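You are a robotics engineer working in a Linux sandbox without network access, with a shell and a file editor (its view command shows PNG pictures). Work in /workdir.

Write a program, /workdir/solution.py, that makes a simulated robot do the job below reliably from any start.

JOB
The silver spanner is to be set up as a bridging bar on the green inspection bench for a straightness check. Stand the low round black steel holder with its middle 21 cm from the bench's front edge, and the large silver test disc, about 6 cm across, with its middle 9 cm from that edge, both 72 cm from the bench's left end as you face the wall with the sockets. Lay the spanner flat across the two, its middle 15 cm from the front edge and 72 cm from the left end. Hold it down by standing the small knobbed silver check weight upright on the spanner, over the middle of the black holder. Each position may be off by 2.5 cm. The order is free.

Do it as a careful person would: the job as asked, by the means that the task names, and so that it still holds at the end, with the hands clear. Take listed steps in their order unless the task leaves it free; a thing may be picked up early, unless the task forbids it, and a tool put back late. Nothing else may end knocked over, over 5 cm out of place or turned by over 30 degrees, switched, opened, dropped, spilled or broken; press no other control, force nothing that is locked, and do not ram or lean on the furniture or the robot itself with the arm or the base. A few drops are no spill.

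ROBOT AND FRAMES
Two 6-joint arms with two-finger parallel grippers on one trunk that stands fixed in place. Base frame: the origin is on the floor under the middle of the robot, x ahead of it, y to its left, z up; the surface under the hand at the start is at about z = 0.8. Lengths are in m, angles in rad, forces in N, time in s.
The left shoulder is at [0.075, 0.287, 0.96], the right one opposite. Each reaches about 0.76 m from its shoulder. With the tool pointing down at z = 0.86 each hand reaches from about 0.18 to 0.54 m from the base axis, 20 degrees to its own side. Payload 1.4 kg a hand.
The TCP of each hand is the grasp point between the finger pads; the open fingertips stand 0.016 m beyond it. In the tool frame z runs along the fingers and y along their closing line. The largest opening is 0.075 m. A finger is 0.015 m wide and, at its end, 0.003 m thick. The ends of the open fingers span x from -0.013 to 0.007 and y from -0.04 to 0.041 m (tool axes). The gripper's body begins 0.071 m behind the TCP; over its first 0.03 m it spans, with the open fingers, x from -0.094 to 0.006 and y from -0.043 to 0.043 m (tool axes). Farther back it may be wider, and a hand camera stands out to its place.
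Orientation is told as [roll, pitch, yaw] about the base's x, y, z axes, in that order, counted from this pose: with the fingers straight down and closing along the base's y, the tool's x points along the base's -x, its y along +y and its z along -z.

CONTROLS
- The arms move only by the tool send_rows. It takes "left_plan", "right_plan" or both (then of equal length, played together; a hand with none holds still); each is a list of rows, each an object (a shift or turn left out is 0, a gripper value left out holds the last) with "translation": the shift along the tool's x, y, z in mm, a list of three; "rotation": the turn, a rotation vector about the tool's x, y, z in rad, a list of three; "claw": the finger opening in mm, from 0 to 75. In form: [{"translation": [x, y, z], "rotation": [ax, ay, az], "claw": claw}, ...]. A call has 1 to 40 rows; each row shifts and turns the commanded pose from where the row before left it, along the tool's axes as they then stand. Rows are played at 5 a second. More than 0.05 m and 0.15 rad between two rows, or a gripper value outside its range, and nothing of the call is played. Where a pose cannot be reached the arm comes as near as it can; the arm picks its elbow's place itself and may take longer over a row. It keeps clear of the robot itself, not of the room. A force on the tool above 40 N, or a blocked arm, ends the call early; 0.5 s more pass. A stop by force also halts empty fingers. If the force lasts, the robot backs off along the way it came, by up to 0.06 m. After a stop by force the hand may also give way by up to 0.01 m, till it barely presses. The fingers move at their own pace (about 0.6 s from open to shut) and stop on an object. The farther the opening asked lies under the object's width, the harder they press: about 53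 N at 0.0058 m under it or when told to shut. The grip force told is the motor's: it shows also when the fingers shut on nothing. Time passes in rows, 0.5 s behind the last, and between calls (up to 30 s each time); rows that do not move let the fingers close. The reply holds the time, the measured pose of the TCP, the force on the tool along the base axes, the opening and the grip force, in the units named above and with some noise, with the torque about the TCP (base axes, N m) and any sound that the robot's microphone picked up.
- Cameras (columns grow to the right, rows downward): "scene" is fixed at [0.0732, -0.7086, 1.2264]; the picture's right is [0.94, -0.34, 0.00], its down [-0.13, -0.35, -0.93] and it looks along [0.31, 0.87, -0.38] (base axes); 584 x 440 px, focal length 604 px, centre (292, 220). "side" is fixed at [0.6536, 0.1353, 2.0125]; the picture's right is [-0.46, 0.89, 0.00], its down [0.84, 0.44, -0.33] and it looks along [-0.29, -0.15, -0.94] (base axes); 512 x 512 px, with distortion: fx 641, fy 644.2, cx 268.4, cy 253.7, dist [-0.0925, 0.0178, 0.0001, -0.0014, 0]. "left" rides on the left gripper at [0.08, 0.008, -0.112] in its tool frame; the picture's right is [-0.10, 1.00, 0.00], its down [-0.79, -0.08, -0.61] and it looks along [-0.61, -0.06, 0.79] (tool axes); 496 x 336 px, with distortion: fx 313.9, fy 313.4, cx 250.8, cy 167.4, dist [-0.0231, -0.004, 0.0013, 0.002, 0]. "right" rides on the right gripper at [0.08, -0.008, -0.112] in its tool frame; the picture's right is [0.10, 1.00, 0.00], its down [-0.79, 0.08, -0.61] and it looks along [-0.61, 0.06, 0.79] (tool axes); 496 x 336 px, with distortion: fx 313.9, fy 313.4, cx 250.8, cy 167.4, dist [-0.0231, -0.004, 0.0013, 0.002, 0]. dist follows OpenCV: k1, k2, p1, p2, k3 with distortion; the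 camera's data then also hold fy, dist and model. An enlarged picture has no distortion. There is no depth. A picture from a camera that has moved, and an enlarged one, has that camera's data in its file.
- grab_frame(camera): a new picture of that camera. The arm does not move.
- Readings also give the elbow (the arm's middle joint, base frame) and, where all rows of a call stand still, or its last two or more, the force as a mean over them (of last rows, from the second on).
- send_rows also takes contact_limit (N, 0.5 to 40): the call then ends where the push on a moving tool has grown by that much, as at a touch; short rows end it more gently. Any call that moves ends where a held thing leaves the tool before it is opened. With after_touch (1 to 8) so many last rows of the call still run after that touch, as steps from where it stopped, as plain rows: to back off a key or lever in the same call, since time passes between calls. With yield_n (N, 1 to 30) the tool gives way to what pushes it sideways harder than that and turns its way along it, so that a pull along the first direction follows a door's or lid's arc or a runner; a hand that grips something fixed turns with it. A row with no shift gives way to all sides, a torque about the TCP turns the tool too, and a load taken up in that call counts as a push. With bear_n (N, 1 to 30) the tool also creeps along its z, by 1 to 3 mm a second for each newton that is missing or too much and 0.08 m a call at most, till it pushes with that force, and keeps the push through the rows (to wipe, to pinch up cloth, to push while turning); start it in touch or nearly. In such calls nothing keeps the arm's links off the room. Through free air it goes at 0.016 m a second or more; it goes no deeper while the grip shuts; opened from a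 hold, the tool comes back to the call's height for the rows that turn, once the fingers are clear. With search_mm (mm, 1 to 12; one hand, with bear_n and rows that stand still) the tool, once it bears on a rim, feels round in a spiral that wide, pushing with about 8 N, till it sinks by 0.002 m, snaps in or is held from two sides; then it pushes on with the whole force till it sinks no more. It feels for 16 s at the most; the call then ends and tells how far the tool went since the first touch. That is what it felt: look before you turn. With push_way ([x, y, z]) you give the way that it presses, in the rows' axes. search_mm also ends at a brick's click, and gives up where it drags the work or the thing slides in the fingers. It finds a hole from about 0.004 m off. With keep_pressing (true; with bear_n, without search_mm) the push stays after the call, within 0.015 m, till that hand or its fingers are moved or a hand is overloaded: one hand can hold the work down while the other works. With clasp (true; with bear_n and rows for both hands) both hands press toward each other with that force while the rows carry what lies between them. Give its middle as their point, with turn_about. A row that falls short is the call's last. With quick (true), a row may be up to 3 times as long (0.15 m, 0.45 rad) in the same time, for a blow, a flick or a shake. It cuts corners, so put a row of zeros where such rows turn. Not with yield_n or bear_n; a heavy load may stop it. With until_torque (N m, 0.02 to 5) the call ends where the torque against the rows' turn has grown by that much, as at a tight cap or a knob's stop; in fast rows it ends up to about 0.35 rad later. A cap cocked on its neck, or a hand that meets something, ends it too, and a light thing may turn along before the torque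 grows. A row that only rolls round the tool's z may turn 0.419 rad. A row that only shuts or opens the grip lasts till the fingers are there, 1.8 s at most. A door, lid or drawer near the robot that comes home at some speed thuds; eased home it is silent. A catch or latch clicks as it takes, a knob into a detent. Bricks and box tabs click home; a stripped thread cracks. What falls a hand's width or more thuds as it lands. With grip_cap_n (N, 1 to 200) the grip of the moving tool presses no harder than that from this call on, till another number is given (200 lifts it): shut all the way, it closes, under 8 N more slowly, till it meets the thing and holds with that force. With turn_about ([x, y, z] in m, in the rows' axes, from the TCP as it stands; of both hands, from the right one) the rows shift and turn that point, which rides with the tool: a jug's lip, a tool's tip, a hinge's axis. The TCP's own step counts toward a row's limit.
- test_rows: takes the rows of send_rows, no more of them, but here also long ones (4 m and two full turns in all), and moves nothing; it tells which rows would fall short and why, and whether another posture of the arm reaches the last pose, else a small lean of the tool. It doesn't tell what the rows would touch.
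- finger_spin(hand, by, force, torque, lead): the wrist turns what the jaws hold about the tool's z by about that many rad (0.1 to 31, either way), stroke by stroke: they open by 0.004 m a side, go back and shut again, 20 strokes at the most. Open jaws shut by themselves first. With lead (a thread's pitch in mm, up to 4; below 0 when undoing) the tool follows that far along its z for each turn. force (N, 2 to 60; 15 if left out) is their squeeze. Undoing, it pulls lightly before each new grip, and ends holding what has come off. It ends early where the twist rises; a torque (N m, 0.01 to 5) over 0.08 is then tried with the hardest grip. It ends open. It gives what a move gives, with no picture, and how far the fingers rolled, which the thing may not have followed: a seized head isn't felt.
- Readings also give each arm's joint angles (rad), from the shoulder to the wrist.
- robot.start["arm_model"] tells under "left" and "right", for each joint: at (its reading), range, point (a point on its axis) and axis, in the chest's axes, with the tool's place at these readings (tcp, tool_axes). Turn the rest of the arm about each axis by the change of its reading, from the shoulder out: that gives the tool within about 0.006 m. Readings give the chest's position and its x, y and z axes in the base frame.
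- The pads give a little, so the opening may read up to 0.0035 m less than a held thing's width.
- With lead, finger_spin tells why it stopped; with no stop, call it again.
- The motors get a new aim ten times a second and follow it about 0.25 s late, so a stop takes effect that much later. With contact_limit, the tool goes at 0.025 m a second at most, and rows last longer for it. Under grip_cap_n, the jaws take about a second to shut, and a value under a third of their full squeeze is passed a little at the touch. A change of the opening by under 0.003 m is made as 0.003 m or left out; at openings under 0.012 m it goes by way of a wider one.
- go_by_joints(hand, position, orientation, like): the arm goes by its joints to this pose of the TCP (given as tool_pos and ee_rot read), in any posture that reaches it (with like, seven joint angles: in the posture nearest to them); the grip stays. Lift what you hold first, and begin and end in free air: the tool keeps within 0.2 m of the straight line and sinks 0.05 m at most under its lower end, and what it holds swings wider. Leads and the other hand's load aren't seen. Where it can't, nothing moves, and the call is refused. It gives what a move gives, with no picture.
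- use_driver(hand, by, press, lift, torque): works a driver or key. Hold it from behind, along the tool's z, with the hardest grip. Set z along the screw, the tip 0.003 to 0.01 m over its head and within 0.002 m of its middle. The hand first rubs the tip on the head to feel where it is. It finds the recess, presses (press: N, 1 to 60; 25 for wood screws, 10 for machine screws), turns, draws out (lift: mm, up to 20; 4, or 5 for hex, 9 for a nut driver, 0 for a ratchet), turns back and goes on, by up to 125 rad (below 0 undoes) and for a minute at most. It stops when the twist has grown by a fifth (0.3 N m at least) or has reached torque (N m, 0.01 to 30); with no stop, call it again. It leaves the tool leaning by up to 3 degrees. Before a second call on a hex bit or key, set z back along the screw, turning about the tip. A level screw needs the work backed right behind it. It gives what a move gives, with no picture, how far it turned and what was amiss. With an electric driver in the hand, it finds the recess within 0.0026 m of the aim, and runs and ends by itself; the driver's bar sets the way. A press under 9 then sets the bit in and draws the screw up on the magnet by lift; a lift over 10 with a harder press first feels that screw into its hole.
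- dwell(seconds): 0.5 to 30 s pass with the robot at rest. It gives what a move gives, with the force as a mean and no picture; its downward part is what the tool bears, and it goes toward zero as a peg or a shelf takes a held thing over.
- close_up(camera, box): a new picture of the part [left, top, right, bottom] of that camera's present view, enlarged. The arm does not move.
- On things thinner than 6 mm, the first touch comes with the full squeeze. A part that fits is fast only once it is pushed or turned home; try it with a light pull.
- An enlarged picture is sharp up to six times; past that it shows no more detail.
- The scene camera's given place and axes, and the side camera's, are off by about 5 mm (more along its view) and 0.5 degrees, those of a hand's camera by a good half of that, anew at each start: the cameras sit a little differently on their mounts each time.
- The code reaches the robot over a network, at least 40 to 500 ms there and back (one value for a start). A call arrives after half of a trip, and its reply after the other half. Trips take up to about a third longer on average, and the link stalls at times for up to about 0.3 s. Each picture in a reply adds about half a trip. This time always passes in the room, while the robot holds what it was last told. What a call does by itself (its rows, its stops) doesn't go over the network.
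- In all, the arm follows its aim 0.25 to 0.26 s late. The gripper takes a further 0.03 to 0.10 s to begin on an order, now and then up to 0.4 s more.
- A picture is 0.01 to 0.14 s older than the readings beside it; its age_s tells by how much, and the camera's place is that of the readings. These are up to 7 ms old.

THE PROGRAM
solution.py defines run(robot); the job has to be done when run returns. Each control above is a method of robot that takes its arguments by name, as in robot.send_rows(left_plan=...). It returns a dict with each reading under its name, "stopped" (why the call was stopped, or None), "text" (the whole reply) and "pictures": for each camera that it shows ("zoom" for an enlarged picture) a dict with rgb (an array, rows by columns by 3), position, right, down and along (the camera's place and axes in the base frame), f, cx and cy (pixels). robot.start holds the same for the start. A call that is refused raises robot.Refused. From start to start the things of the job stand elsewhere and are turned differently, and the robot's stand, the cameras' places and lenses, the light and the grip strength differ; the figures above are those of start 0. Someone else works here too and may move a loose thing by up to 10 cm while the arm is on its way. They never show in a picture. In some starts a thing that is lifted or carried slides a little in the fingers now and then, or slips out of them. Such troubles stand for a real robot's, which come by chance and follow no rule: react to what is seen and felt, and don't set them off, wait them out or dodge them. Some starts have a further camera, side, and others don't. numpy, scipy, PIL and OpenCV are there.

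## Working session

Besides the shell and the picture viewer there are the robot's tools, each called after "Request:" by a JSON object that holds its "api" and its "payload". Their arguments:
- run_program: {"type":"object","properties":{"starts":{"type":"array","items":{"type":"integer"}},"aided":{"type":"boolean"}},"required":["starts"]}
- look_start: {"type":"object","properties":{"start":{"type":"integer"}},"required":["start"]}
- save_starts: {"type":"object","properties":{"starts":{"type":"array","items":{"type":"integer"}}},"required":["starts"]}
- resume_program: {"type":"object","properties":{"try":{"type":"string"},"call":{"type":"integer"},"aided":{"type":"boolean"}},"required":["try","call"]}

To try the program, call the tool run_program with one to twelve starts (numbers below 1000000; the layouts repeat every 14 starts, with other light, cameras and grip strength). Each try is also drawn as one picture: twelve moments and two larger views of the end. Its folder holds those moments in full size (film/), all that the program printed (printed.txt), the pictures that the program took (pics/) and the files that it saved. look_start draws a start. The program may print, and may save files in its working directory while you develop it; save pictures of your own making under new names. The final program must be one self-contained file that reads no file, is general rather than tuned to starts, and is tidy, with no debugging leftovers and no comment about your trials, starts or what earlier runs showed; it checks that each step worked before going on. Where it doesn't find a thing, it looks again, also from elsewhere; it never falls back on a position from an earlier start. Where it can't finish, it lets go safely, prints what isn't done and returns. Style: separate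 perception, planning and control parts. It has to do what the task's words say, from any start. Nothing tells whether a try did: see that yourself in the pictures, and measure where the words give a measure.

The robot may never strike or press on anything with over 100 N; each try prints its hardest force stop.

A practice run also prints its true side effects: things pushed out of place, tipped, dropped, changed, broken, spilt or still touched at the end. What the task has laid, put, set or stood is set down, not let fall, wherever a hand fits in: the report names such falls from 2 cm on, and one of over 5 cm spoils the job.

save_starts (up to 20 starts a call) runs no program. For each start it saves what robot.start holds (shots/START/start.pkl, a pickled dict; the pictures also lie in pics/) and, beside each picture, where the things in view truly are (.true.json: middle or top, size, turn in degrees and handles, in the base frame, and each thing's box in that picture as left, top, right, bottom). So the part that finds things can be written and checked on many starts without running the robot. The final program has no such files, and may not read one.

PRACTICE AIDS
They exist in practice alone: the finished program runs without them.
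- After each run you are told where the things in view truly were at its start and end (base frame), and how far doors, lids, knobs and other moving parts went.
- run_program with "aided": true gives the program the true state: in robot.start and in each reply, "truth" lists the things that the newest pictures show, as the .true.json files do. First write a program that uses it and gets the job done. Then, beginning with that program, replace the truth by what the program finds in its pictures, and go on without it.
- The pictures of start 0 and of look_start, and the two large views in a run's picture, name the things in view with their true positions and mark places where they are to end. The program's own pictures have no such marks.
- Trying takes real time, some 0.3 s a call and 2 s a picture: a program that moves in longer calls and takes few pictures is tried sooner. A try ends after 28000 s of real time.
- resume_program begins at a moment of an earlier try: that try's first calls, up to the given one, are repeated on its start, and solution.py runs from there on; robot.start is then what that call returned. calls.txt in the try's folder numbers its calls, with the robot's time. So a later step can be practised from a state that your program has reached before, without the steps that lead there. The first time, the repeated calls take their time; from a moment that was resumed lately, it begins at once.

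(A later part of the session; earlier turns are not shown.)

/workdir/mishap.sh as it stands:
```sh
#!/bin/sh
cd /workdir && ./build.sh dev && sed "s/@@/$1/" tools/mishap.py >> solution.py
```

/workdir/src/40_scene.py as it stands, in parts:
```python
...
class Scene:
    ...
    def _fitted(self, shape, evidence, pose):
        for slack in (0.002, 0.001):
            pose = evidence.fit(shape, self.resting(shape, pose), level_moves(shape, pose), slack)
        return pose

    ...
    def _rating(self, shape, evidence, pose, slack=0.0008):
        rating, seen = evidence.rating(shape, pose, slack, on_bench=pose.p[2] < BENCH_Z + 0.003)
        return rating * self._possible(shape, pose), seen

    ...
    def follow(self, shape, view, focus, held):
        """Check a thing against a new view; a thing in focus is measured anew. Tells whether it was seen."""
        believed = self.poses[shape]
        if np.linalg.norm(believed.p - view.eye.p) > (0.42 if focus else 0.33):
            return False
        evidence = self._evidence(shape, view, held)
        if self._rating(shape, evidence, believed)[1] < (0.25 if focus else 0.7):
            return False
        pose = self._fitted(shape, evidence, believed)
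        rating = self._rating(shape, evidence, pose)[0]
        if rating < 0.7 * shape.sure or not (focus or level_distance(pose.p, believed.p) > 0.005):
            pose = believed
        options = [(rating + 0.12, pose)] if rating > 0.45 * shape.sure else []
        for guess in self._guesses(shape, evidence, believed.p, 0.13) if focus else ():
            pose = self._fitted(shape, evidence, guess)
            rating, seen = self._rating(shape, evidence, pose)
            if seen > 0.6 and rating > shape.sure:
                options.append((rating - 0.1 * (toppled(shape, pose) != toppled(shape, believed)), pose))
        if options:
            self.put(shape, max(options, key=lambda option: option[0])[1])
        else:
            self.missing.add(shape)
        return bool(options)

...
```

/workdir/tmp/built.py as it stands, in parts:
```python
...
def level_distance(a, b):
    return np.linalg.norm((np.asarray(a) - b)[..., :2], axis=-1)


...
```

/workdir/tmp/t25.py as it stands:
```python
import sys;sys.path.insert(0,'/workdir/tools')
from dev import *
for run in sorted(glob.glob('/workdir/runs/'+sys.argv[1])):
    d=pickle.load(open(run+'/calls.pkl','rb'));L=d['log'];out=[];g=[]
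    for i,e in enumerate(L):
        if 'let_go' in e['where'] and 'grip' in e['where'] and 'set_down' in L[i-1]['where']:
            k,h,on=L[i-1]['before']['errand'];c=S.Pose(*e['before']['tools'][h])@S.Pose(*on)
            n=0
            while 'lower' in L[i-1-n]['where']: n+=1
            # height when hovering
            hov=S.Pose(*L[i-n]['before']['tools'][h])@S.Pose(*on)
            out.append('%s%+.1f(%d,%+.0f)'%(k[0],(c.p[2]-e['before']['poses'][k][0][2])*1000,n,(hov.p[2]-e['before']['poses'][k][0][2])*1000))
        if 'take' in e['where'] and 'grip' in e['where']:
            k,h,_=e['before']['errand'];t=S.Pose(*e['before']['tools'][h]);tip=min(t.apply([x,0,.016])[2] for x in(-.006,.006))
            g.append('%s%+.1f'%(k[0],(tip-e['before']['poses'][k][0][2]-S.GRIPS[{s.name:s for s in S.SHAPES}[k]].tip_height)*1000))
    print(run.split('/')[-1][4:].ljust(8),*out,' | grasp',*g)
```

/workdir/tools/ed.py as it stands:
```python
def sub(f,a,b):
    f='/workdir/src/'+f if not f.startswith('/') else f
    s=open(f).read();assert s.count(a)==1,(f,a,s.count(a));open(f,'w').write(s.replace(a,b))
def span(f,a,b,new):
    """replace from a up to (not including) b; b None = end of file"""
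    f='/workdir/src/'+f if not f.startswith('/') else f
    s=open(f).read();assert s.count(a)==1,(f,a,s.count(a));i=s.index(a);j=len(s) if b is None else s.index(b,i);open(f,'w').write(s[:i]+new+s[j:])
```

```bash
cd /workdir && cp -r src bak/src_f; python3 tools/trace.py 017_start16 214 400 | cut -c1-150 | grep -v "check_hold  W" ; echo; python3 tools/trace.py 017_start20 189 400 | cut -c1-150; echo;  python3 tools/trace.py 017_start21 190 330 | cut -c1-150; python3 tmp/t25.py '01[67]_*'
```

```text
214 r check_hold map W[-1 1 -0] t0/0 z23 r67,75/0.6
221 r inspect map w[-61 -38 5] r-1,1,34/1.0 MISSING
224 r inspect map w[-61 -38 5] r-4,0,40/0.3 MISSING
227 r inspect map w[-1 -0 0] r1,2,45/1.0 JUMP70
230 r reach map w[-1 -0 0] r51,51,51/1.0
233 r reach map w[-1 -0 0] r51,51,51/1.0
249 r check_hold map W[-1 1 1] t20/20 z30 r44,72/0.7
265 r inspect map w[-2 1 -0] r10,57,58/1.0 JUMP6
268 r reach map w[-2 1 -0] r65,66,65/1.0
271 r reach map w[-2 1 -0] r68,69,67/1.0
285 r check_hold map W[-1 1 -0] t0/0 z36 r58,79/0.6
297 r inspect map h[-0 2 0] r77,82/0.5 d[-1 2 0] r56,62,63/0.9 s[-0 0 1] r69,73,73/0.9 w[-1 1 1] r43,48,33/1.0

189 r check_hold map W[6 -2 1] t0/0 z25 r52,81/0.6
196 r inspect map w[5 -3 -0] r1,3,67/1.0 JUMP30
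199 r reach map w[5 -2 -0] r68,68,68/1.0
204 r reach map w[5 -2 -0] r67,68,66/1.0
211 r check_hold  W[5 -2 -0] t1/0 z0 r58,71/0.7
214 r check_hold  W[4 -0 -0] t1/1 z22 r58,72/0.7
218 310 r _bad_carry/carry 5 cmd [43.8 41.9  9.5] got [45.7 32.  14.1] F [-1 -0 0] w 0.0 stopped in row 4 (right hand): the held thing left the tool; 
223 r inspect map h[5 -1 0] r40,45/0.5 d[4 -3 0] r68,75,75/0.9 s[5 -3 1] r79,80,80/0.9 w[4 -3 0] r0,1,62/1.0 JUMP80
226 r reach map w[4 -3 0] r52,53,53/1.0
231 r reach map w[4 -3 0] r52,52,52/1.0
237 r check_hold  W[4 -2 0] t90/90 z12 r35,48/1.0
241 r check_hold  W[4 -0 0] t90/90 z36 r44,44/0.8
249 r check_hold map W[5 -4 -0] t90/90 z38 r48,48/0.8
253 r check_hold  W[5 -3 0] t90/90 z20 r51,52/0.8
260 r inspect map w[5 -3 0] r23,45,39/1.0
263 r reach map w[5 -3 0] r47,48,48/1.0
266 r reach map w[5 -4 0] r46,48,48/1.0
271 r check_hold  W[5 -4 0] t90/90 z12 r51,60/1.0
275 r check_hold  W[5 -3 1] t90/90 z35 r52,54/0.8
283 r check_hold map s[5 -8 1] r48,59/0.9 W[5 -3 0] t10/10 z28 r44,50/0.7
286 r check_hold  W[4 -2 1] t10/10 z10 r45,61/0.7
292 r check_hold  W[5 -2 0] t10/10 z11 r44,53/0.7
299 r check_hold  W[4 -1 0] t10/10 z10 r47,57/0.7
306 r inspect map w[5 -3 -0] r44,65,64/1.0
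309 r reach map s[4 -2 1] r-4,81,81/0.6
312 r reach map s[3 -2 1] r80,80,80/0.6
317 r check_hold  S[3 -3 1] t2/1 z17
321 r check_hold  S[3 -3 2] t2/1 z38
324 r check_hold map S[3 -3 1] t2/1 z39
327 r check_hold  S[2 -3 1] t2/1 z26
334 r inspect map h[6 -2 0] r63,65,64/0.5 d[4 -3 0] r74,74,75/0.9 s[5 -3 1] r56,78,78/1.0
337 r reach map w[5 -2 -0] r61,61,61/1.0
340 r reach map w[7 -2 -0] r53,56,55/1.0
346 r check_hold  W[6 -1 -1] t0/0 z-0 r52,63/0.7
350 r check_hold  W[6 -1 0] t0/0 z28 r51,69/0.7
356 r check_hold map W[6 -2 0] t0/0 z37 r45,70/0.7
360 r check_hold  W[5 -2 2] t0/1 z32 r37,63/0.7
367 r inspect map h[5 -1 0] r74,77,76/0.4 d[4 -3 0] r74,74,73/0.9 s[5 -3 1] r80,81,81/0.9 w[4 -2 1] r43,53,52/1.0

191 r check_hold map W[1 -1 -1] t0/0 z37 r57,57/0.5
197 r inspect map w[-0 -3 -7] r13,21,27/1.0
200 r reach map w[0 -0 -0] r19,50,50/1.0 JUMP10
205 r inspect map w[0 -0 -0] r22,25,21/1.0
208 r reach map w[1 -1 0] r48,51,51/1.0
211 r reach map w[0 -0 -0] r51,53,53/1.0
216 r check_hold  W[1 -0 -0] t90/88 z34 r39,57/1.0
220 r check_hold  W[-0 1 -0] t90/87 z49 r59,61/0.8
227 r check_hold map W[2 -1 1] t20/18 z29 r49,59/0.7
230 r check_hold  W[2 -1 1] t20/18 z11 r47,53/0.7
235 r check_hold  W[2 -2 2] t20/17 z11 r54,56/0.7
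242 r inspect map w[1 -0 -0] r43,60,60/1.0
245 r reach map w[1 -0 -0] r65,65,66/1.0
248 r reach map w[1 -0 -0] r58,59,59/1.0
253 r check_hold  W[1 1 -0] t0/0 z0 r69,78/0.6
257 r check_hold  W[2 1 0] t0/0 z26 r80,84/0.6
262 r check_hold map W[1 -1 0] t0/1 z35 r79,82/0.6
266 r check_hold  W[1 -1 1] t0/0 z32 r73,79/0.6
274 r inspect map h[1 -0 0] r63,58/0.5 d[-0 -1 0] r52,53/0.9 s[1 -2 1] r33,80,80/0.9 w[0 -0 1] r43,49,49/1.0
start15  h-1.8(3,+9) d+0.4(2,+8) s+0.5(2,+7) w-1.3(3,+9) w+0.8(3,+9) w+0.0(2,+6)  | grasp h+0.3 d+1.9 s+1.7 w-0.7 w-16.3 w-12.6 w-1.2
start16  h-1.1(3,+8) w-1.1(3,+8) d-1.0(3,+9) s-0.4(2,+8) s+4.6(2,+9)  | grasp h-0.4 w-1.3 d-0.5 s+2.6 w+0.0 s-2.0 w+0.1 w-0.3
start18  h+1.3(2,+7) d-0.8(3,+9) s+0.6(2,+7) w+4.8(2,+13) w+0.4(2,+9)  | grasp h-3.7 d-0.4 s+1.3 w+1.0 w-9.9 w-2.4
start16  h+0.2(2,+7) w-1.0(3,+7) d-1.0(3,+8) s+0.2(2,+8) w+3.9(2,+13) w-1.4(3,+6)  | grasp h-3.7 w-0.3 d-1.8 s+2.6 w+1.1 w-12.6 w-1.0
start20  h-0.1(2,+8) d-0.1(2,+9) s+0.3(2,+8) w+1.9(2,+8) w+2.4(2,+10) s-0.4(2,+9) w+1.4(2,+8)  | grasp h-0.5 d-2.7 s+1.7 w-2.1 w+2.0 w-10.9 w-10.5 s+0.3 w+1.4
start21  h-0.1(2,+7) d+0.1(2,+9) s+0.1(2,+10) w+5.0(2,+11) w-1.5(3,+8)  | grasp h+0.3 d+0.5 s+1.7 w-1.3 w-11.8 w-1.3
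```

```bash
cd /workdir && PYTHONPATH=tools python3 - <<'E'
from ed import *
sub('40_scene.py','''        if self._rating(shape, evidence, believed)[1] < (0.25 if focus else 0.7):
            return False
        pose = self._fitted(shape, evidence, believed)
        rating = self._rating(shape, evidence, pose)[0]
        if rating < 0.7 * shape.sure or not (focus or level_distance(pose.p, believed.p) > 0.005):
            pose = believed
''','''        rating_before, seen = self._rating(shape, evidence, believed)
        if seen < (0.25 if focus else 0.7):
            return False
        pose = self._fitted(shape, evidence, believed)
        rating = self._rating(shape, evidence, pose)[0]
        shifted = level_distance(pose.p, believed.p) > 0.005 and rating > rating_before + 0.25
        if rating < 0.7 * shape.sure or not (focus or shifted):
            pose = believed
''')
E
./mishap.sh BC
```

```text
1925 solution.py
```

Request:
{"api": "run_program", "payload": {"starts": [22,23,24,25,26], "aided": true}}

```text
start 22: the program ran to its end; ended at 669 s after 420 calls; force stops 0; side effects: none; picture: runs/018_start22/film.png
truly, at the start (base frame, m): threaded bolt holder middle [0.563, -0.121, 0.809], turned -4.0 degrees; inspection bench front top [0.42, -0.1, 0.8], turned -90.0 degrees; hardness test block middle [0.554, -0.205, 0.807], turned -7.0 degrees; spanner middle [0.494, 0.126, 0.804], turned 0.0 degrees; check weight middle [0.331, -0.163, 0.818], turned 125.0 degrees; m-twenty-four gauged nut middle [0.68, -0.195, 0.855], turned -90.0 degrees; m-twenty gauged nut middle [0.68, -0.12, 0.854], turned -90.0 degrees; sorting tray middle [0.67, -0.39, 0.815], turned -90.0 degrees; m-sixteen gauged nut middle [0.68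, -0.045, 0.853], turned -90.0 degrees; m-sixteen test stud middle [0.71, 0.09, 0.933], turned -90.0 degrees
truly, at the end (base frame, m): threaded bolt holder middle [0.516, -0.074, 0.809], turned 8.0 degrees; inspection bench front top [0.42, -0.1, 0.8], turned -90.0 degrees; hardness test block middle [0.37, -0.1, 0.807], turned 6.0 degrees; spanner middle [0.441, -0.086, 0.82], turned 9.0 degrees; check weight middle [0.496, -0.106, 0.818], turned 107.0 degrees; torque wrench head middle [0.35, -0.806, 0.807], turned to 0.0 degrees (shut 0.0, open 14.0); m-sixteen hex nut middle [0.642, 0.542, 0.81], turned -38.0 degrees; sorting tray middle [0.67, -0.39, 0.815], turned -90.0 degrees; sample tray middle [0.67, 0.48, 0.812], turned -90.0 degrees; m-sixteen hex bolt middle [0.67, -0.58, 0.813], turned -170.0 degrees
truly, parts that move: torque wrench head turns from 0 (shut) to 14 (open) degrees: 0 at the start, 0 to 0 on the way, 0 at the end; height comparator zero button slides from 0 (shut) to 4 (open) mm: -0 at the start, -0 to -0 on the way, -0 at the end; coating thickness gauge zero button slides from 0 (shut) to 4 (open) mm: -0 at the start, -0 to -0 on the way, -0 at the end; coating thickness gauge power switch turns from 0 (shut) to 90 (open) degrees: 0 at the start, 0 to 0 on the way, 0 at the end; torque checker power switch turns from 0 (shut) to 90 (open) degrees: 0 at the start, 0 to 0 on the way, 0 at the end; demagnetiser power switch turns from 0 (shut) to 90 (open) degrees: 0 at the start, 0 to 0 on the way, 0 at the end
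the holder is not where it was seen; looking again
the right arm did not finish a move: stopped in row 4 (right hand): the held thing left the tool; the commanded pose is now the measured one; looking again
the weight is not properly in the fingers; looking again
the left arm does not reach
the right arm does not reach
the left arm does not reach
the holder was not found
Not in place: holder, spanner, weight

start 23: the program ran to its end; ended at 538 s after 340 calls; force stops 0; side effects: none; picture: runs/018_start23/film.png
truly, at the start (base frame, m): threaded bolt holder middle [0.493, 0.012, 0.809], turned -142.0 degrees; inspection bench front top [0.37, -0.05, 0.8], turned -90.0 degrees; hardness test block middle [0.57, -0.205, 0.807], turned 179.0 degrees; spanner middle [0.341, 0.181, 0.804], turned 0.0 degrees; check weight middle [0.287, -0.146, 0.818], turned 106.0 degrees; m-twenty-four gauged nut middle [0.63, -0.145, 0.855], turned -90.0 degrees; m-twenty gauged nut middle [0.63, -0.07, 0.854], turned -90.0 degrees; m-sixteen gauged nut middle [0.63, 0.005, 0.853], turned -90.0 degrees; sorting tray middle [0.62, -0.34, 0.815], turned -90.0 degrees; m-sixteen test stud middle [0.68, 0.14, 0.933], turned -90.0 degrees; m-sixteen test stud middle [0.68, 0.21, 0.933], turned -90.0 degrees; m-sixteen test stud middle [0.68, 0.28, 0.933], turned -90.0 degrees; stud rack middle [0.68, 0.21, 0.834], turned -90.0 degrees; bare steel zero plate middle [0.6, 0.365, 0.807], turned -83.0 degrees
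truly, at the end (base frame, m): threaded bolt holder middle [0.443, -0.054, 0.809], turned -151.0 degrees; inspection bench front top [0.37, -0.05, 0.8], turned -90.0 degrees; hardness test block middle [0.321, -0.047, 0.807], turned -72.0 degrees; spanner middle [0.377, -0.05, 0.82], turned -2.0 degrees; check weight middle [0.443, -0.053, 0.841], turned 177.0 degrees; torque wrench head middle [0.3, -0.756, 0.807], turned to 0.0 degrees (shut 0.0, open 14.0); m-sixteen hex nut middle [0.612, 0.468, 0.81], turned -67.0 degrees; m-sixteen hex bolt middle [0.62, -0.53, 0.813], turned -170.0 degrees; sorting tray middle [0.62, -0.53, 0.815], turned -90.0 degrees; bare steel zero plate middle [0.6, 0.365, 0.807], turned -83.0 degrees; sorting tray middle [0.62, -0.34, 0.815], turned -90.0 degrees; sample tray middle [0.64, 0.53, 0.812], turned -90.0 degrees; m-twelve hex bolt middle [0.62, -0.655, 0.808], turned -96.0 degrees; m-twelve hex bolt middle [0.585, -0.697, 0.808], turned 97.0 degrees
truly, parts that move: torque wrench head turns from 0 (shut) to 14 (open) degrees: 0 at the start, 0 to 0 on the way, 0 at the end; demagnetiser power switch turns from 0 (shut) to 90 (open) degrees: 0 at the start, 0 to 0 on the way, 0 at the end; torque checker power switch turns from 0 (shut) to 90 (open) degrees: 0 at the start, 0 to 0 on the way, 0 at the end; coating thickness gauge power switch turns from 0 (shut) to 90 (open) degrees: 0 at the start, 0 to 0 on the way, 0 at the end; coating thickness gauge zero button slides from 0 (shut) to 4 (open) mm: -0 at the start, -0 to -0 on the way, -0 at the end; torque checker clear button slides from 0 (shut) to 4 (open) mm: -0 at the start, -0 to -0 on the way, -0 at the end
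mishap B at [ 0.436 -0.067  0.839] call 183
mishap; looking again
the weight is not where it was seen; looking again
the fingers did not get round the weight; looking again
The bridging bar is set up.

start 24: the program ran to its end; ended at 356 s after 275 calls; force stops 0; side effects: none; picture: runs/018_start24/film.png
truly, at the start (base frame, m): threaded bolt holder middle [0.59, 0.043, 0.809], turned 77.0 degrees; inspection bench front top [0.42, -0.05, 0.8], turned -90.0 degrees; hardness test block middle [0.584, -0.12, 0.807], turned 44.0 degrees; spanner middle [0.447, 0.086, 0.804], turned 0.0 degrees; check weight middle [0.327, -0.181, 0.818], turned 114.0 degrees; m-twenty-four gauged nut middle [0.68, -0.145, 0.855], turned -90.0 degrees; m-sixteen test stud middle [0.69, 0.17, 0.933], turned -90.0 degrees; m-sixteen test stud middle [0.69, 0.24, 0.933], turned -90.0 degrees; m-twenty gauged nut middle [0.68, -0.07, 0.854], turned -90.0 degrees; sorting tray middle [0.67, -0.34, 0.815], turned -90.0 degrees; m-sixteen gauged nut middle [0.68, 0.005, 0.853], turned -90.0 degrees; m-sixteen test stud middle [0.69, 0.31, 0.933], turned -90.0 degrees; stud rack middle [0.69, 0.24, 0.834], turned -90.0 degrees; bare steel zero plate middle [0.61, 0.395, 0.807], turned -83.0 degrees
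truly, at the end (base frame, m): threaded bolt holder middle [0.497, -0.055, 0.809], turned 64.0 degrees; inspection bench front top [0.42, -0.05, 0.8], turned -90.0 degrees; hardness test block middle [0.372, -0.051, 0.807], turned 65.0 degrees; spanner middle [0.433, -0.052, 0.82], turned -1.0 degrees; check weight middle [0.499, -0.056, 0.841], turned -31.0 degrees; torque wrench head middle [0.35, -0.756, 0.807], turned to 0.0 degrees (shut 0.0, open 14.0); m-sixteen hex nut middle [0.622, 0.498, 0.81], turned -67.0 degrees; bare steel zero plate middle [0.61, 0.395, 0.807], turned -83.0 degrees; m-sixteen hex nut middle [0.622, 0.56, 0.81], turned -54.0 degrees; m-sixteen hex nut middle [0.622, 0.622, 0.81], turned -38.0 degrees; sample tray middle [0.65, 0.56, 0.812], turned -90.0 degrees; m-sixteen hex bolt middle [0.67, -0.53, 0.813], turned -170.0 degrees; m-sixteen hex nut middle [0.678, 0.498, 0.81], turned -55.0 degrees; sorting tray middle [0.67, -0.53, 0.815], turned -90.0 degrees; m-sixteen hex nut middle [0.678, 0.56, 0.81], turned -67.0 degrees
truly, parts that move: torque wrench head turns from 0 (shut) to 14 (open) degrees: 0 at the start, 0 to 0 on the way, 0 at the end; coating thickness gauge power switch turns from 0 (shut) to 90 (open) degrees: 0 at the start, 0 to 0 on the way, 0 at the end; coating thickness gauge zero button slides from 0 (shut) to 4 (open) mm: -0 at the start, -0 to -0 on the way, -0 at the end; torque checker power switch turns from 0 (shut) to 90 (open) degrees: 0 at the start, 0 to 0 on the way, 0 at the end; torque checker clear button slides from 0 (shut) to 4 (open) mm: -0 at the start, -0 to -0 on the way, -0 at the end
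mishap B at [ 0.497 -0.042  0.838] call 185
mishap; looking again
The bridging bar is set up.

start 25: the program ran to its end; ended at 601 s after 344 calls; force stops 0; side effects: none; picture: runs/018_start25/film.png
truly, at the start (base frame, m): threaded bolt holder middle [0.576, 0.012, 0.809], turned -169.0 degrees; inspection bench front top [0.42, -0.05, 0.8], turned -90.0 degrees; hardness test block middle [0.603, -0.1, 0.807], turned -2.0 degrees; spanner middle [0.385, 0.271, 0.804], turned 0.0 degrees; check weight middle [0.315, -0.154, 0.818], turned 134.0 degrees; m-twenty-four gauged nut middle [0.68, -0.145, 0.855], turned -90.0 degrees; m-twenty gauged nut middle [0.68, -0.07, 0.854], turned -90.0 degrees; m-sixteen gauged nut middle [0.68, 0.005, 0.853], turned -90.0 degrees; m-sixteen test stud middle [0.69, 0.169, 0.933], turned -90.0 degrees
truly, at the end (base frame, m): threaded bolt holder middle [0.495, -0.059, 0.809], turned 180.0 degrees; inspection bench front top [0.42, -0.05, 0.8], turned -90.0 degrees; hardness test block middle [0.37, -0.052, 0.807], turned 16.0 degrees; spanner middle [0.432, -0.061, 0.82], turned -2.0 degrees; check weight middle [0.497, -0.066, 0.841], turned -131.0 degrees; torque wrench head middle [0.35, -0.756, 0.807], turned to 0.0 degrees (shut 0.0, open 14.0); m-sixteen hex nut middle [0.622, 0.497, 0.81], turned -67.0 degrees; bare steel zero plate middle [0.61, 0.394, 0.807], turned -83.0 degrees; sample tray middle [0.65, 0.559, 0.812], turned -90.0 degrees; m-sixteen hex bolt middle [0.67, -0.53, 0.813], turned -170.0 degrees; sorting tray middle [0.67, -0.53, 0.815], turned -90.0 degrees; m-sixteen hex nut middle [0.678, 0.497, 0.81], turned -55.0 degrees; sorting tray middle [0.67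, -0.34, 0.815], turned -90.0 degrees
truly, parts that move: torque wrench head turns from 0 (shut) to 14 (open) degrees: 0 at the start, 0 to 0 on the way, 0 at the end; coating thickness gauge power switch turns from 0 (shut) to 90 (open) degrees: 0 at the start, 0 to 0 on the way, 0 at the end; coating thickness gauge zero button slides from 0 (shut) to 4 (open) mm: -0 at the start, -0 to -0 on the way, -0 at the end; torque checker power switch turns from 0 (shut) to 90 (open) degrees: 0 at the start, 0 to 0 on the way, 0 at the end; torque checker clear button slides from 0 (shut) to 4 (open) mm: -0 at the start, -0 to -0 on the way, -0 at the end
mishap B at [ 0.484 -0.045  0.837] call 184
mishap; looking again
the left arm did not finish a move: stopped in row 2 (left hand): the held thing left the tool; the commanded pose is now the measured one; looking again
the right arm did not finish a move: stopped in row 4 (right hand): the held thing left the tool; the commanded pose is now the measured one; looking again
the weight is not properly in the fingers; looking again
The bridging bar is set up.

start 26: the program ran to its end; ended at 321 s after 230 calls; force stops 0; side effects: none; picture: runs/018_start26/film.png
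truly, at the start (base frame, m): threaded bolt holder middle [0.616, 0.066, 0.809], turned -81.0 degrees; inspection bench front top [0.47, 0.0, 0.8], turned -90.0 degrees; hardness test block middle [0.607, -0.102, 0.807], turned 66.0 degrees; spanner middle [0.462, 0.132, 0.804], turned 0.0 degrees; check weight middle [0.399, -0.159, 0.818], turned 67.0 degrees; m-sixteen test stud middle [0.74, 0.226, 0.933], turned -90.0 degrees; m-sixteen gauged nut middle [0.73, 0.055, 0.853], turned -90.0 degrees
truly, at the end (base frame, m): threaded bolt holder middle [0.548, -0.006, 0.809], turned -92.0 degrees; inspection bench front top [0.47, 0.0, 0.8], turned -90.0 degrees; hardness test block middle [0.42, 0.001, 0.807], turned 86.0 degrees; spanner middle [0.482, -0.004, 0.82], turned -3.0 degrees; check weight middle [0.549, -0.006, 0.841], turned 76.0 degrees; torque wrench head middle [0.4, -0.706, 0.807], turned to 0.0 degrees (shut 0.0, open 14.0); bare steel zero plate middle [0.66, 0.451, 0.807], turned -83.0 degrees; m-sixteen hex nut middle [0.672, 0.554, 0.81], turned -67.0 degrees
truly, parts that move: torque wrench head turns from 0 (shut) to 14 (open) degrees: 0 at the start, 0 to 0 on the way, 0 at the end; coating thickness gauge power switch turns from 0 (shut) to 90 (open) degrees: 0 at the start, 0 to 0 on the way, 0 at the end; coating thickness gauge zero button slides from 0 (shut) to 4 (open) mm: -0 at the start, -0 to -0 on the way, -0 at the end; torque checker power switch turns from 0 (shut) to 90 (open) degrees: 0 at the start, 0 to 0 on the way, 0 at the end; demagnetiser power switch turns from 0 (shut) to 90 (open) degrees: 0 at the start, 0 to 0 on the way, 0 at the end; torque checker hexagon turns from 0 (shut) to 12 (open) degrees: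 0 at the start, 0 to 0 on the way, 0 at the end
mishap C at [0.481 0.01  0.832] call 153
mishap; looking again
The bridging bar is set up.
```

```bash
cd /workdir; ls; ls runs | tail -20; wc -l src/*; cat build.sh; python3 tools/trace.py 018_start22 | head -300
```

```text
bak
build.sh
mishap.sh
pics
runs
shots
solution.py
src
start0
tmp
tools
012_start9
013_start10
013_start11
013_start12
013_start13
014_start14
014_start17
014_start19
015_start17
016_start15
016_start16
016_start18
017_start16
017_start20
017_start21
018_start22
018_start23
018_start24
018_start25
018_start26
   26 src/00_head.py
  191 src/10_geometry.py
  159 src/20_views.py
  190 src/25_map.py
  114 src/30_bench.py
  260 src/35_things.py
  180 src/40_scene.py
  409 src/50_planning.py
  117 src/60_control.py
  228 src/70_job.py
 1874 total
#!/bin/sh
cd /workdir
if [ "$1" = dev ]; then cat src/[0-9]*.py tools/recorder.py > solution.py; else cat src/[0-9]*.py > solution.py; fi
python3 -c "import ast;ast.parse(open('solution.py').read())" && wc -l solution.py
40 r survey 
43 r survey 
46 r survey 
49 r survey 
52 r survey 
55 r survey 
58 r reach map h[0 2 0] r85,85,86/1.0
61 r reach map h[0 2 0] r0,1,87/1.0 JUMP90
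66 r inspect map h[-0 2 0] r78,79,79/1.0
69 r reach map h[1 3 0] r85,84,85/1.0
73 r reach map h[1 3 0] r80,80,82/1.0
82 r check_hold  H[0 1 -0] t0/0 z-0 r92,93/0.8
86 r check_hold  H[3 -0 2] t1/1 z24 r93,96/0.8
90 r check_hold map H[-0 1 1] t0/0 z26 r93,95/0.8
94 r check_hold  H[-0 1 1] t0/0 z7 r92,93/0.8
101 r inspect map h[-0 2 0] r76,77,78/1.0
104 r reach map d[-1 -0 0] r78,81,82/1.0
108 r reach map d[-1 0 0] r78,80,81/1.0
113 r check_hold  D[-0 1 -1] t0/0 z-0 r76,83/0.7
117 r check_hold  D[0 0 1] t0/0 z28 r78,82/0.7
119 194 r _bad_carry/carry 4 cmd [-62.2  31.3  -1.6] got [-49.8  34.2  13.5] F [1 -0 0] w 0.0 stopped in row 4 (right hand): the held thing left the tool; the comma
124 r inspect map d[-0 1 0] r24,81,81/1.0 JUMP11
127 r reach map d[-1 1 0] r82,84,85/1.0
130 r reach map d[-1 1 0] r80,80,81/1.0
135 r check_hold  D[-1 1 -0] t0/0 z0 r86,84/0.8
139 r check_hold  D[-2 2 1] t0/0 z27 r70,79/0.8
143 r check_hold map D[-1 1 -1] t0/0 z24 r68,85/0.8
146 r check_hold  D[-2 0 -1] t0/0 z9 r76,89/0.8
154 r inspect map d[-1 1 0] r58,81,81/1.0
158 l reach map s[-0 1 0] r84,84,84/0.5
161 l reach map s[0 1 0] r84,84,85/0.6
168 l check_hold  S[0 0 1] t0/1 z0
172 l check_hold  S[0 1 1] t0/1 z26
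180 l check_hold map S[0 0 1] t1/1 z36
183 l check_hold  S[-0 0 1] t1/0 z24
190 l inspect map h[2 0 0] r51,52/0.5 d[-1 1 0] r69,69,69/0.9 s[0 1 1] r65,73,73/1.0
194 r reach map w[-1 0 -0] r66,67,67/1.0
198 r reach map w[-0 0 -0] r55,55,57/1.0
204 r check_hold  W[-0 -0 -0] t0/0 z0 r51,68/0.6
207 r check_hold  W[0 0 -0] t0/0 z23 r64,65/0.6
221 r inspect map h[-18 -28 0] r2,6,47/0.5 MISSING d[-0 1 0] r54,54,55/0.9 s[0 -0 1] r0,13,74/0.9 JUMP18 w[-2 3 24] r5,9,40/1.0 MISSING
224 r inspect map
227 r inspect map h[-18 -28 0] r3,12/0.5 MISSING w[-2 3 24] r2,15,21/1.0 MISSING
230 r search map h[-18 -28 0] MISSING w[-2 3 24] MISSING
233 r search map h[-18 -28 0] MISSING w[-2 3 24] MISSING
236 r search map h[-18 -28 0] MISSING w[-2 3 24] MISSING
239 r search map h[-18 -28 0] MISSING w[-2 3 24] MISSING
242 r search map h[-18 -28 0] MISSING w[-2 3 24] MISSING
245 r search map h[-18 -28 0] MISSING w[-2 3 24] MISSING
249 l search map h[-18 -28 0] MISSING w[-2 3 24] MISSING
252 l search map h[-18 -28 0] MISSING w[-2 3 24] MISSING
255 l search map h[-18 -28 0] MISSING w[-2 3 24] MISSING
258 l search map h[-18 -28 0] MISSING w[-2 3 24] MISSING
261 l search map h[-18 -28 0] MISSING w[-2 3 24] MISSING
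264 l search map h[-18 -28 0] MISSING w[-2 3 24] MISSING
267 l search  h[-18 -28 0] MISSING w[-2 3 24] MISSING
270 l search  h[-18 -28 0] MISSING w[-2 3 24] MISSING
273 l search  h[-18 -28 0] MISSING w[-2 3 24] MISSING
276 l search  h[-18 -28 0] MISSING w[-2 3 24] MISSING
279 l search  h[-18 -28 0] MISSING w[-2 3 24] MISSING
282 l search  h[-18 -28 0] MISSING w[-2 3 24] MISSING
285 l search  h[-18 -28 0] MISSING w[-2 3 24] MISSING
288 l search  h[-18 -28 0] MISSING w[-2 3 24] MISSING
291 l search  h[-18 -28 0] MISSING w[-2 3 24] MISSING
294 r search  h[-18 -28 0] MISSING w[-2 3 24] MISSING
297 r search  h[-18 -28 0] MISSING w[-2 3 24] MISSING
300 r search  h[-18 -28 0] MISSING w[-2 3 24] MISSING
303 r search  h[-18 -28 0] MISSING w[-2 3 24] MISSING
306 r search  h[-18 -28 0] MISSING w[-2 3 24] MISSING
309 r search  h[-18 -28 0] MISSING w[-2 3 24] MISSING
312 r search  h[-18 -28 0] MISSING w[-2 3 24] MISSING
315 r search  h[-18 -28 0] MISSING w[-2 3 24] MISSING
318 r search map h[-18 -28 0] MISSING d[-0 1 0] r71,57,53/0.4 s[0 -0 1] r66,73,74/0.6 w[-2 3 24] MISSING
322 l search  h[-18 -28 0] MISSING w[-2 3 24] MISSING
325 l search  h[-18 -28 0] MISSING w[-2 3 24] MISSING
328 l search  h[-18 -28 0] MISSING w[-2 3 24] MISSING
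331 l search  h[-18 -28 0] MISSING w[-2 3 24] MISSING
334 l search  h[-18 -28 0] MISSING w[-2 3 24] MISSING
337 l search  h[-18 -28 0] MISSING w[-2 3 24] MISSING
340 l search  h[-18 -28 0] MISSING w[-2 3 24] MISSING
343 l search  h[-18 -28 0] MISSING w[-2 3 24] MISSING
346 r search  h[-18 -28 0] MISSING w[-2 3 24] MISSING
349 r search  h[-18 -28 0] MISSING w[-2 3 24] MISSING
352 r search  h[-18 -28 0] MISSING w[-2 3 24] MISSING
355 r search  h[-18 -28 0] MISSING w[-2 3 24] MISSING
358 r search  h[-18 -28 0] MISSING w[-2 3 24] MISSING
361 r search  h[-18 -28 0] MISSING w[-2 3 24] MISSING
364 r search  h[-18 -28 0] MISSING w[-2 3 24] MISSING
367 r search map h[-18 -28 0] MISSING d[-0 1 0] r67,69,60/0.9 s[0 -0 1] r74,78,70/0.8 w[-2 3 24] MISSING
371 l search  h[-18 -28 0] MISSING w[-2 3 24] MISSING
374 l search  h[-18 -28 0] MISSING w[-2 3 24] MISSING
377 l search  h[-18 -28 0] MISSING w[-2 3 24] MISSING
380 l search  h[-18 -28 0] MISSING w[-2 3 24] MISSING
383 l search  h[-18 -28 0] MISSING w[-2 3 24] MISSING
386 l search  h[-18 -28 0] MISSING w[-2 3 24] MISSING
389 l search  h[-18 -28 0] MISSING w[-2 3 24] MISSING
392 l search  h[-18 -28 0] MISSING w[-2 3 24] MISSING
395 r search  h[-18 -28 0] MISSING w[-2 3 24] MISSING
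398 r search  h[-18 -28 0] MISSING w[-2 3 24] MISSING
401 r search  h[-18 -28 0] MISSING w[-2 3 24] MISSING
404 r search  h[-18 -28 0] MISSING w[-2 3 24] MISSING
407 r search  h[-18 -28 0] MISSING w[-2 3 24] MISSING
410 r search  h[-18 -28 0] MISSING w[-2 3 24] MISSING
413 r search  h[-18 -28 0] MISSING w[-2 3 24] MISSING
416 r search  h[-18 -28 0] MISSING w[-2 3 24] MISSING
419 r search map h[-18 -28 0] MISSING d[-0 1 0] r22,0,68/0.2 w[-2 3 24] MISSING
```

```bash
cd /workdir; cat src/70_job.py
```

```text
# ----------------------------------------------------------------------------
# Control: moving one thing
# ----------------------------------------------------------------------------

class Errand:
    """A hand that hovers over a thing takes it and sets it down as planned, and checks each step."""

    def __init__(self, scene, hand, plan):
        self.scene, self.hand, self.plan = scene, hand, plan
        self.shape, self.grip = plan.shape, GRIPS[plan.shape]
        self.held = None

    def run(self):
        try:
            self.reach()
            self.take()
            self.carry(self.plan.start, self.plan.end)
            end = landing(self.scene, self.plan)
            if end is None or not self.set_down(end):
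                self.carry(self.plan.end, self.plan.start)
                self.set_down(self.plan.start)
                raise Trouble(f"the place for the {self.shape.name} is not as expected")
            self.note_place()
        finally:
            self.let_go()

    def lying(self):
        """The thing's pose as last seen; one that turns freely counts as turned as in the plan."""
        pose = self.scene.poses[self.shape]
        return Pose(pose.p, self.plan.start.R) if turns_freely(self.shape, pose) else pose

    def tool_for(self, pose):
        return pose @ self.held.on_tool.inverse()

    def carried(self):
        return self.hand.tool @ self.held.on_tool

    def reach(self):
        """Bring the open fingers round the thing, measuring it again on the way."""
        for distance in (0.025, 0.006):
            seen = self.shape in self.scene.observe(self.hand.view(), [self.shape])
            change = self.plan.start.twist_to(self.lying())
            if not seen or np.linalg.norm(change[:3]) > 0.012 or np.linalg.norm(change[3:]) > 0.25:
                raise Trouble(f"the {self.shape.name} is not where it was seen")
            self.hand.settle(backed_off(self.lying() @ self.plan.hold, distance), 0.008)
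        grasp = self.lying() @ self.plan.hold
        if self.lying().p[2] + self.grip.tip_height < BENCH_Z:
            self.hand.lower(grasp, 0.012)
        else:
            self.hand.settle(grasp, 0.002, tolerance=0.003, tries=2)
        if np.linalg.norm(self.hand.tool.p - grasp.p) > 0.008:
            raise Trouble(f"the fingers did not get round the {self.shape.name}")

    def take(self):
        self.hand.grip(0)
        self.held = Held(self.shape, Pose(self.hand.tool.local(self.lying().p) * [1, 0, 1], self.plan.hold.R.T))
        self.check_hold()

    def check_hold(self):
        """The opening must be the thing's width; a new view, which is returned, tells how it sits in the fingers."""
        if abs(self.hand.opening - self.grip.width) > 0.004:
            raise Trouble(f"the {self.shape.name} is not properly in the fingers")
        view = self.hand.view()
        self.held.update(view)
        return view

    def carry(self, start, end):
        """Lift the thing, bring it over end and look at that place."""
        route = carry_route(self.scene, self.hand.arm, self.plan, start, end)
        self.hand.settle(self.tool_for(route[0]), 0.008, tolerance=0.004)
        self.check_hold()
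        for leg in np.array_split(route[1:], 1 + len(route) // 8):
            self.hand.follow([self.tool_for(pose) for pose in leg[::-2][::-1]])
        self.scene.observe(self.check_hold(), held=self.held)

    def set_down(self, end):
        """Lower the thing until it is borne, again if it comes down off its place; tells whether it is at its height."""
        for _ in range(3):
            self.hand.settle(self.tool_for(end.shifted(0.008 * UP)), 0.005)
            self.check_hold()
            borne = self.hand.lower(self.tool_for(end), 0.018) and self.carried().p[2] < end.p[2] + 0.01
            if borne and level_distance(self.carried().p, end.p) < self.grip.accuracy:
                break
        return borne

    def note_place(self):
        self.scene.put(self.shape, self.scene.resting(self.shape, self.carried()))
        self.held = None

    def let_go(self):
        """Open the hand and draw it back. What it still holds after trouble is lowered first."""
        if self.held:
            with contextlib.suppress(Trouble):
                if self.hand.opening > 0.003:
                    self.hand.lower(self.hand.tool, 0.08)
            self.note_place()
        self.hand.grip(self.plan.opening)
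        self.hand.move(backed_off(self.hand.tool, np.clip(BENCH_Z + 0.09 - self.hand.tool.p[2], 0, 0.06)), 0.012)


# ----------------------------------------------------------------------------
# Control: the job
# ----------------------------------------------------------------------------

class Job:
    MOST_ERRANDS = 30

    def __init__(self, robot):
        self.hands = {name: Hand(robot, name) for name in HANDS}
        self.arms = {name: hand.arm for name, hand in self.hands.items()}
        self.scene, self.failed = None, []

    def travel(self, hand, pose, opening):
        route = travel_route(self.scene, hand.arm, hand.joints, pose, max(opening, hand.opening))
        if route is None:
            raise Trouble(f"the {hand.name} arm does not reach")
        hand.travel(route, opening)

    def park(self, hand):
        if np.linalg.norm(hand.tool.p - PARKED[hand.name].p) > 0.08:
            self.travel(hand, PARKED[hand.name], FULL_OPENING)

    def go(self, name, pose, opening=FULL_OPENING):
        """Bring an empty hand to a pose in free air, with the other one out of its way."""
        for other in HANDS:
            if other != name:
                self.park(self.hands[other])
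        self.travel(self.hands[name], pose, opening)

    def views_from(self, places):
        """A view from each (hand, pose) that can be got to."""
        for name, pose in places:
            try:
                self.go(name, pose)
            except Trouble as trouble:
                print(trouble)
            else:
                yield self.hands[name].view()

    def survey(self):
        """Calibrate the hands, map the bench and find what stands on it."""
        views = []
        for places in survey_rounds():
            newest = list(self.views_from(places))
            for name, hand in self.hands.items():
                calibrate_camera(hand.camera, [view for view in newest if view.hand == name])
            views += newest
            bench_map = BenchMap(views)
            corner = find_bench_corner(views)
            if corner is not None:
                self.scene = Scene(bench_map, corner, views)
                return
        raise Trouble("the bench's front edge and left end were not found")

    def inspect(self, shapes, first_hand):
        """Measure these things from above, from up to three places; what none of them shows is missing."""
        unseen, spot = set(shapes), np.mean([self.scene.poses[shape].p for shape in shapes], axis=0)
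        for view in itertools.islice(self.views_from(vantage_points(self.arms, spot, first_hand)), 3):
            self.scene.missing -= unseen
            unseen -= set(self.scene.observe(view, unseen))
            if not unseen:
                return
        self.scene.missing |= unseen

    def search(self, shape):
        """Look for a missing thing from several places round its last one, then all over the bench."""
        last, views = self.scene.poses.get(shape), []
        for view in self.views_from(vantage_points(self.arms, last.p) if last else ()):
            views.append(view)
            self.scene.observe(view)
            if len(views) >= 3 and self.scene.find(shape, views[-4:], last.p):
                return
        for places in survey_rounds():
            views = list(self.views_from(places))
            for view in views:
                self.scene.observe(view)
            if self.scene.find(shape, views):
                return
        raise Trouble(f"the {shape.name} was not found")

    def move(self, plan):
        """Carry out the plan and look at the outcome; tells whether it went without trouble."""
        shape = plan.shape
        try:
            self.go(plan.hand, backed_off(plan.start @ plan.hold, 0.06), plan.opening)
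            Errand(self.scene, self.hands[plan.hand], plan).run()
        except Trouble as trouble:
            print(f"{trouble}; looking again")
            self.failed.append(plan)
        on_bridge = level_distance(self.scene.poses[shape].p, asked_place(self.scene, shape)) < 0.05
        under = [other for other in SUPPORTS[shape] if on_bridge and other not in self.scene.missing]
        self.inspect([shape] + under, plan.hand)
        return plan not in self.failed

    def work(self):
        """Move one thing after another. A thing that gives trouble time after time is searched for afresh."""
        self.survey()
        setbacks = 0
        for _ in range(self.MOST_ERRANDS):
            for shape in SHAPES:
                if shape in self.scene.missing:
                    self.search(shape)
            move = next_move(self.scene)
            if move is None:
                return
            plan = plan_next(self.scene, self.arms, move, self.failed)
            if plan is None and setbacks >= 3:
                raise Trouble(f"no grasp was found for the {move[0].name}")
            setbacks = 0 if plan and self.move(plan) else setbacks + 1
            if plan is None or setbacks >= 3:
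                self.scene.missing.add(move[0])

    def run(self):
        try:
            self.work()
        except Trouble as trouble:
            print(trouble)
        for hand in self.hands.values():
            with contextlib.suppress(Trouble):
                self.park(hand)
        undone = [shape.name for shape in SHAPES if self.scene is None or not in_place(self.scene, shape)]
        print("Not in place: " + ", ".join(undone) if undone else "The bridging bar is set up.")


def run(robot):
    Job(robot).run()
```

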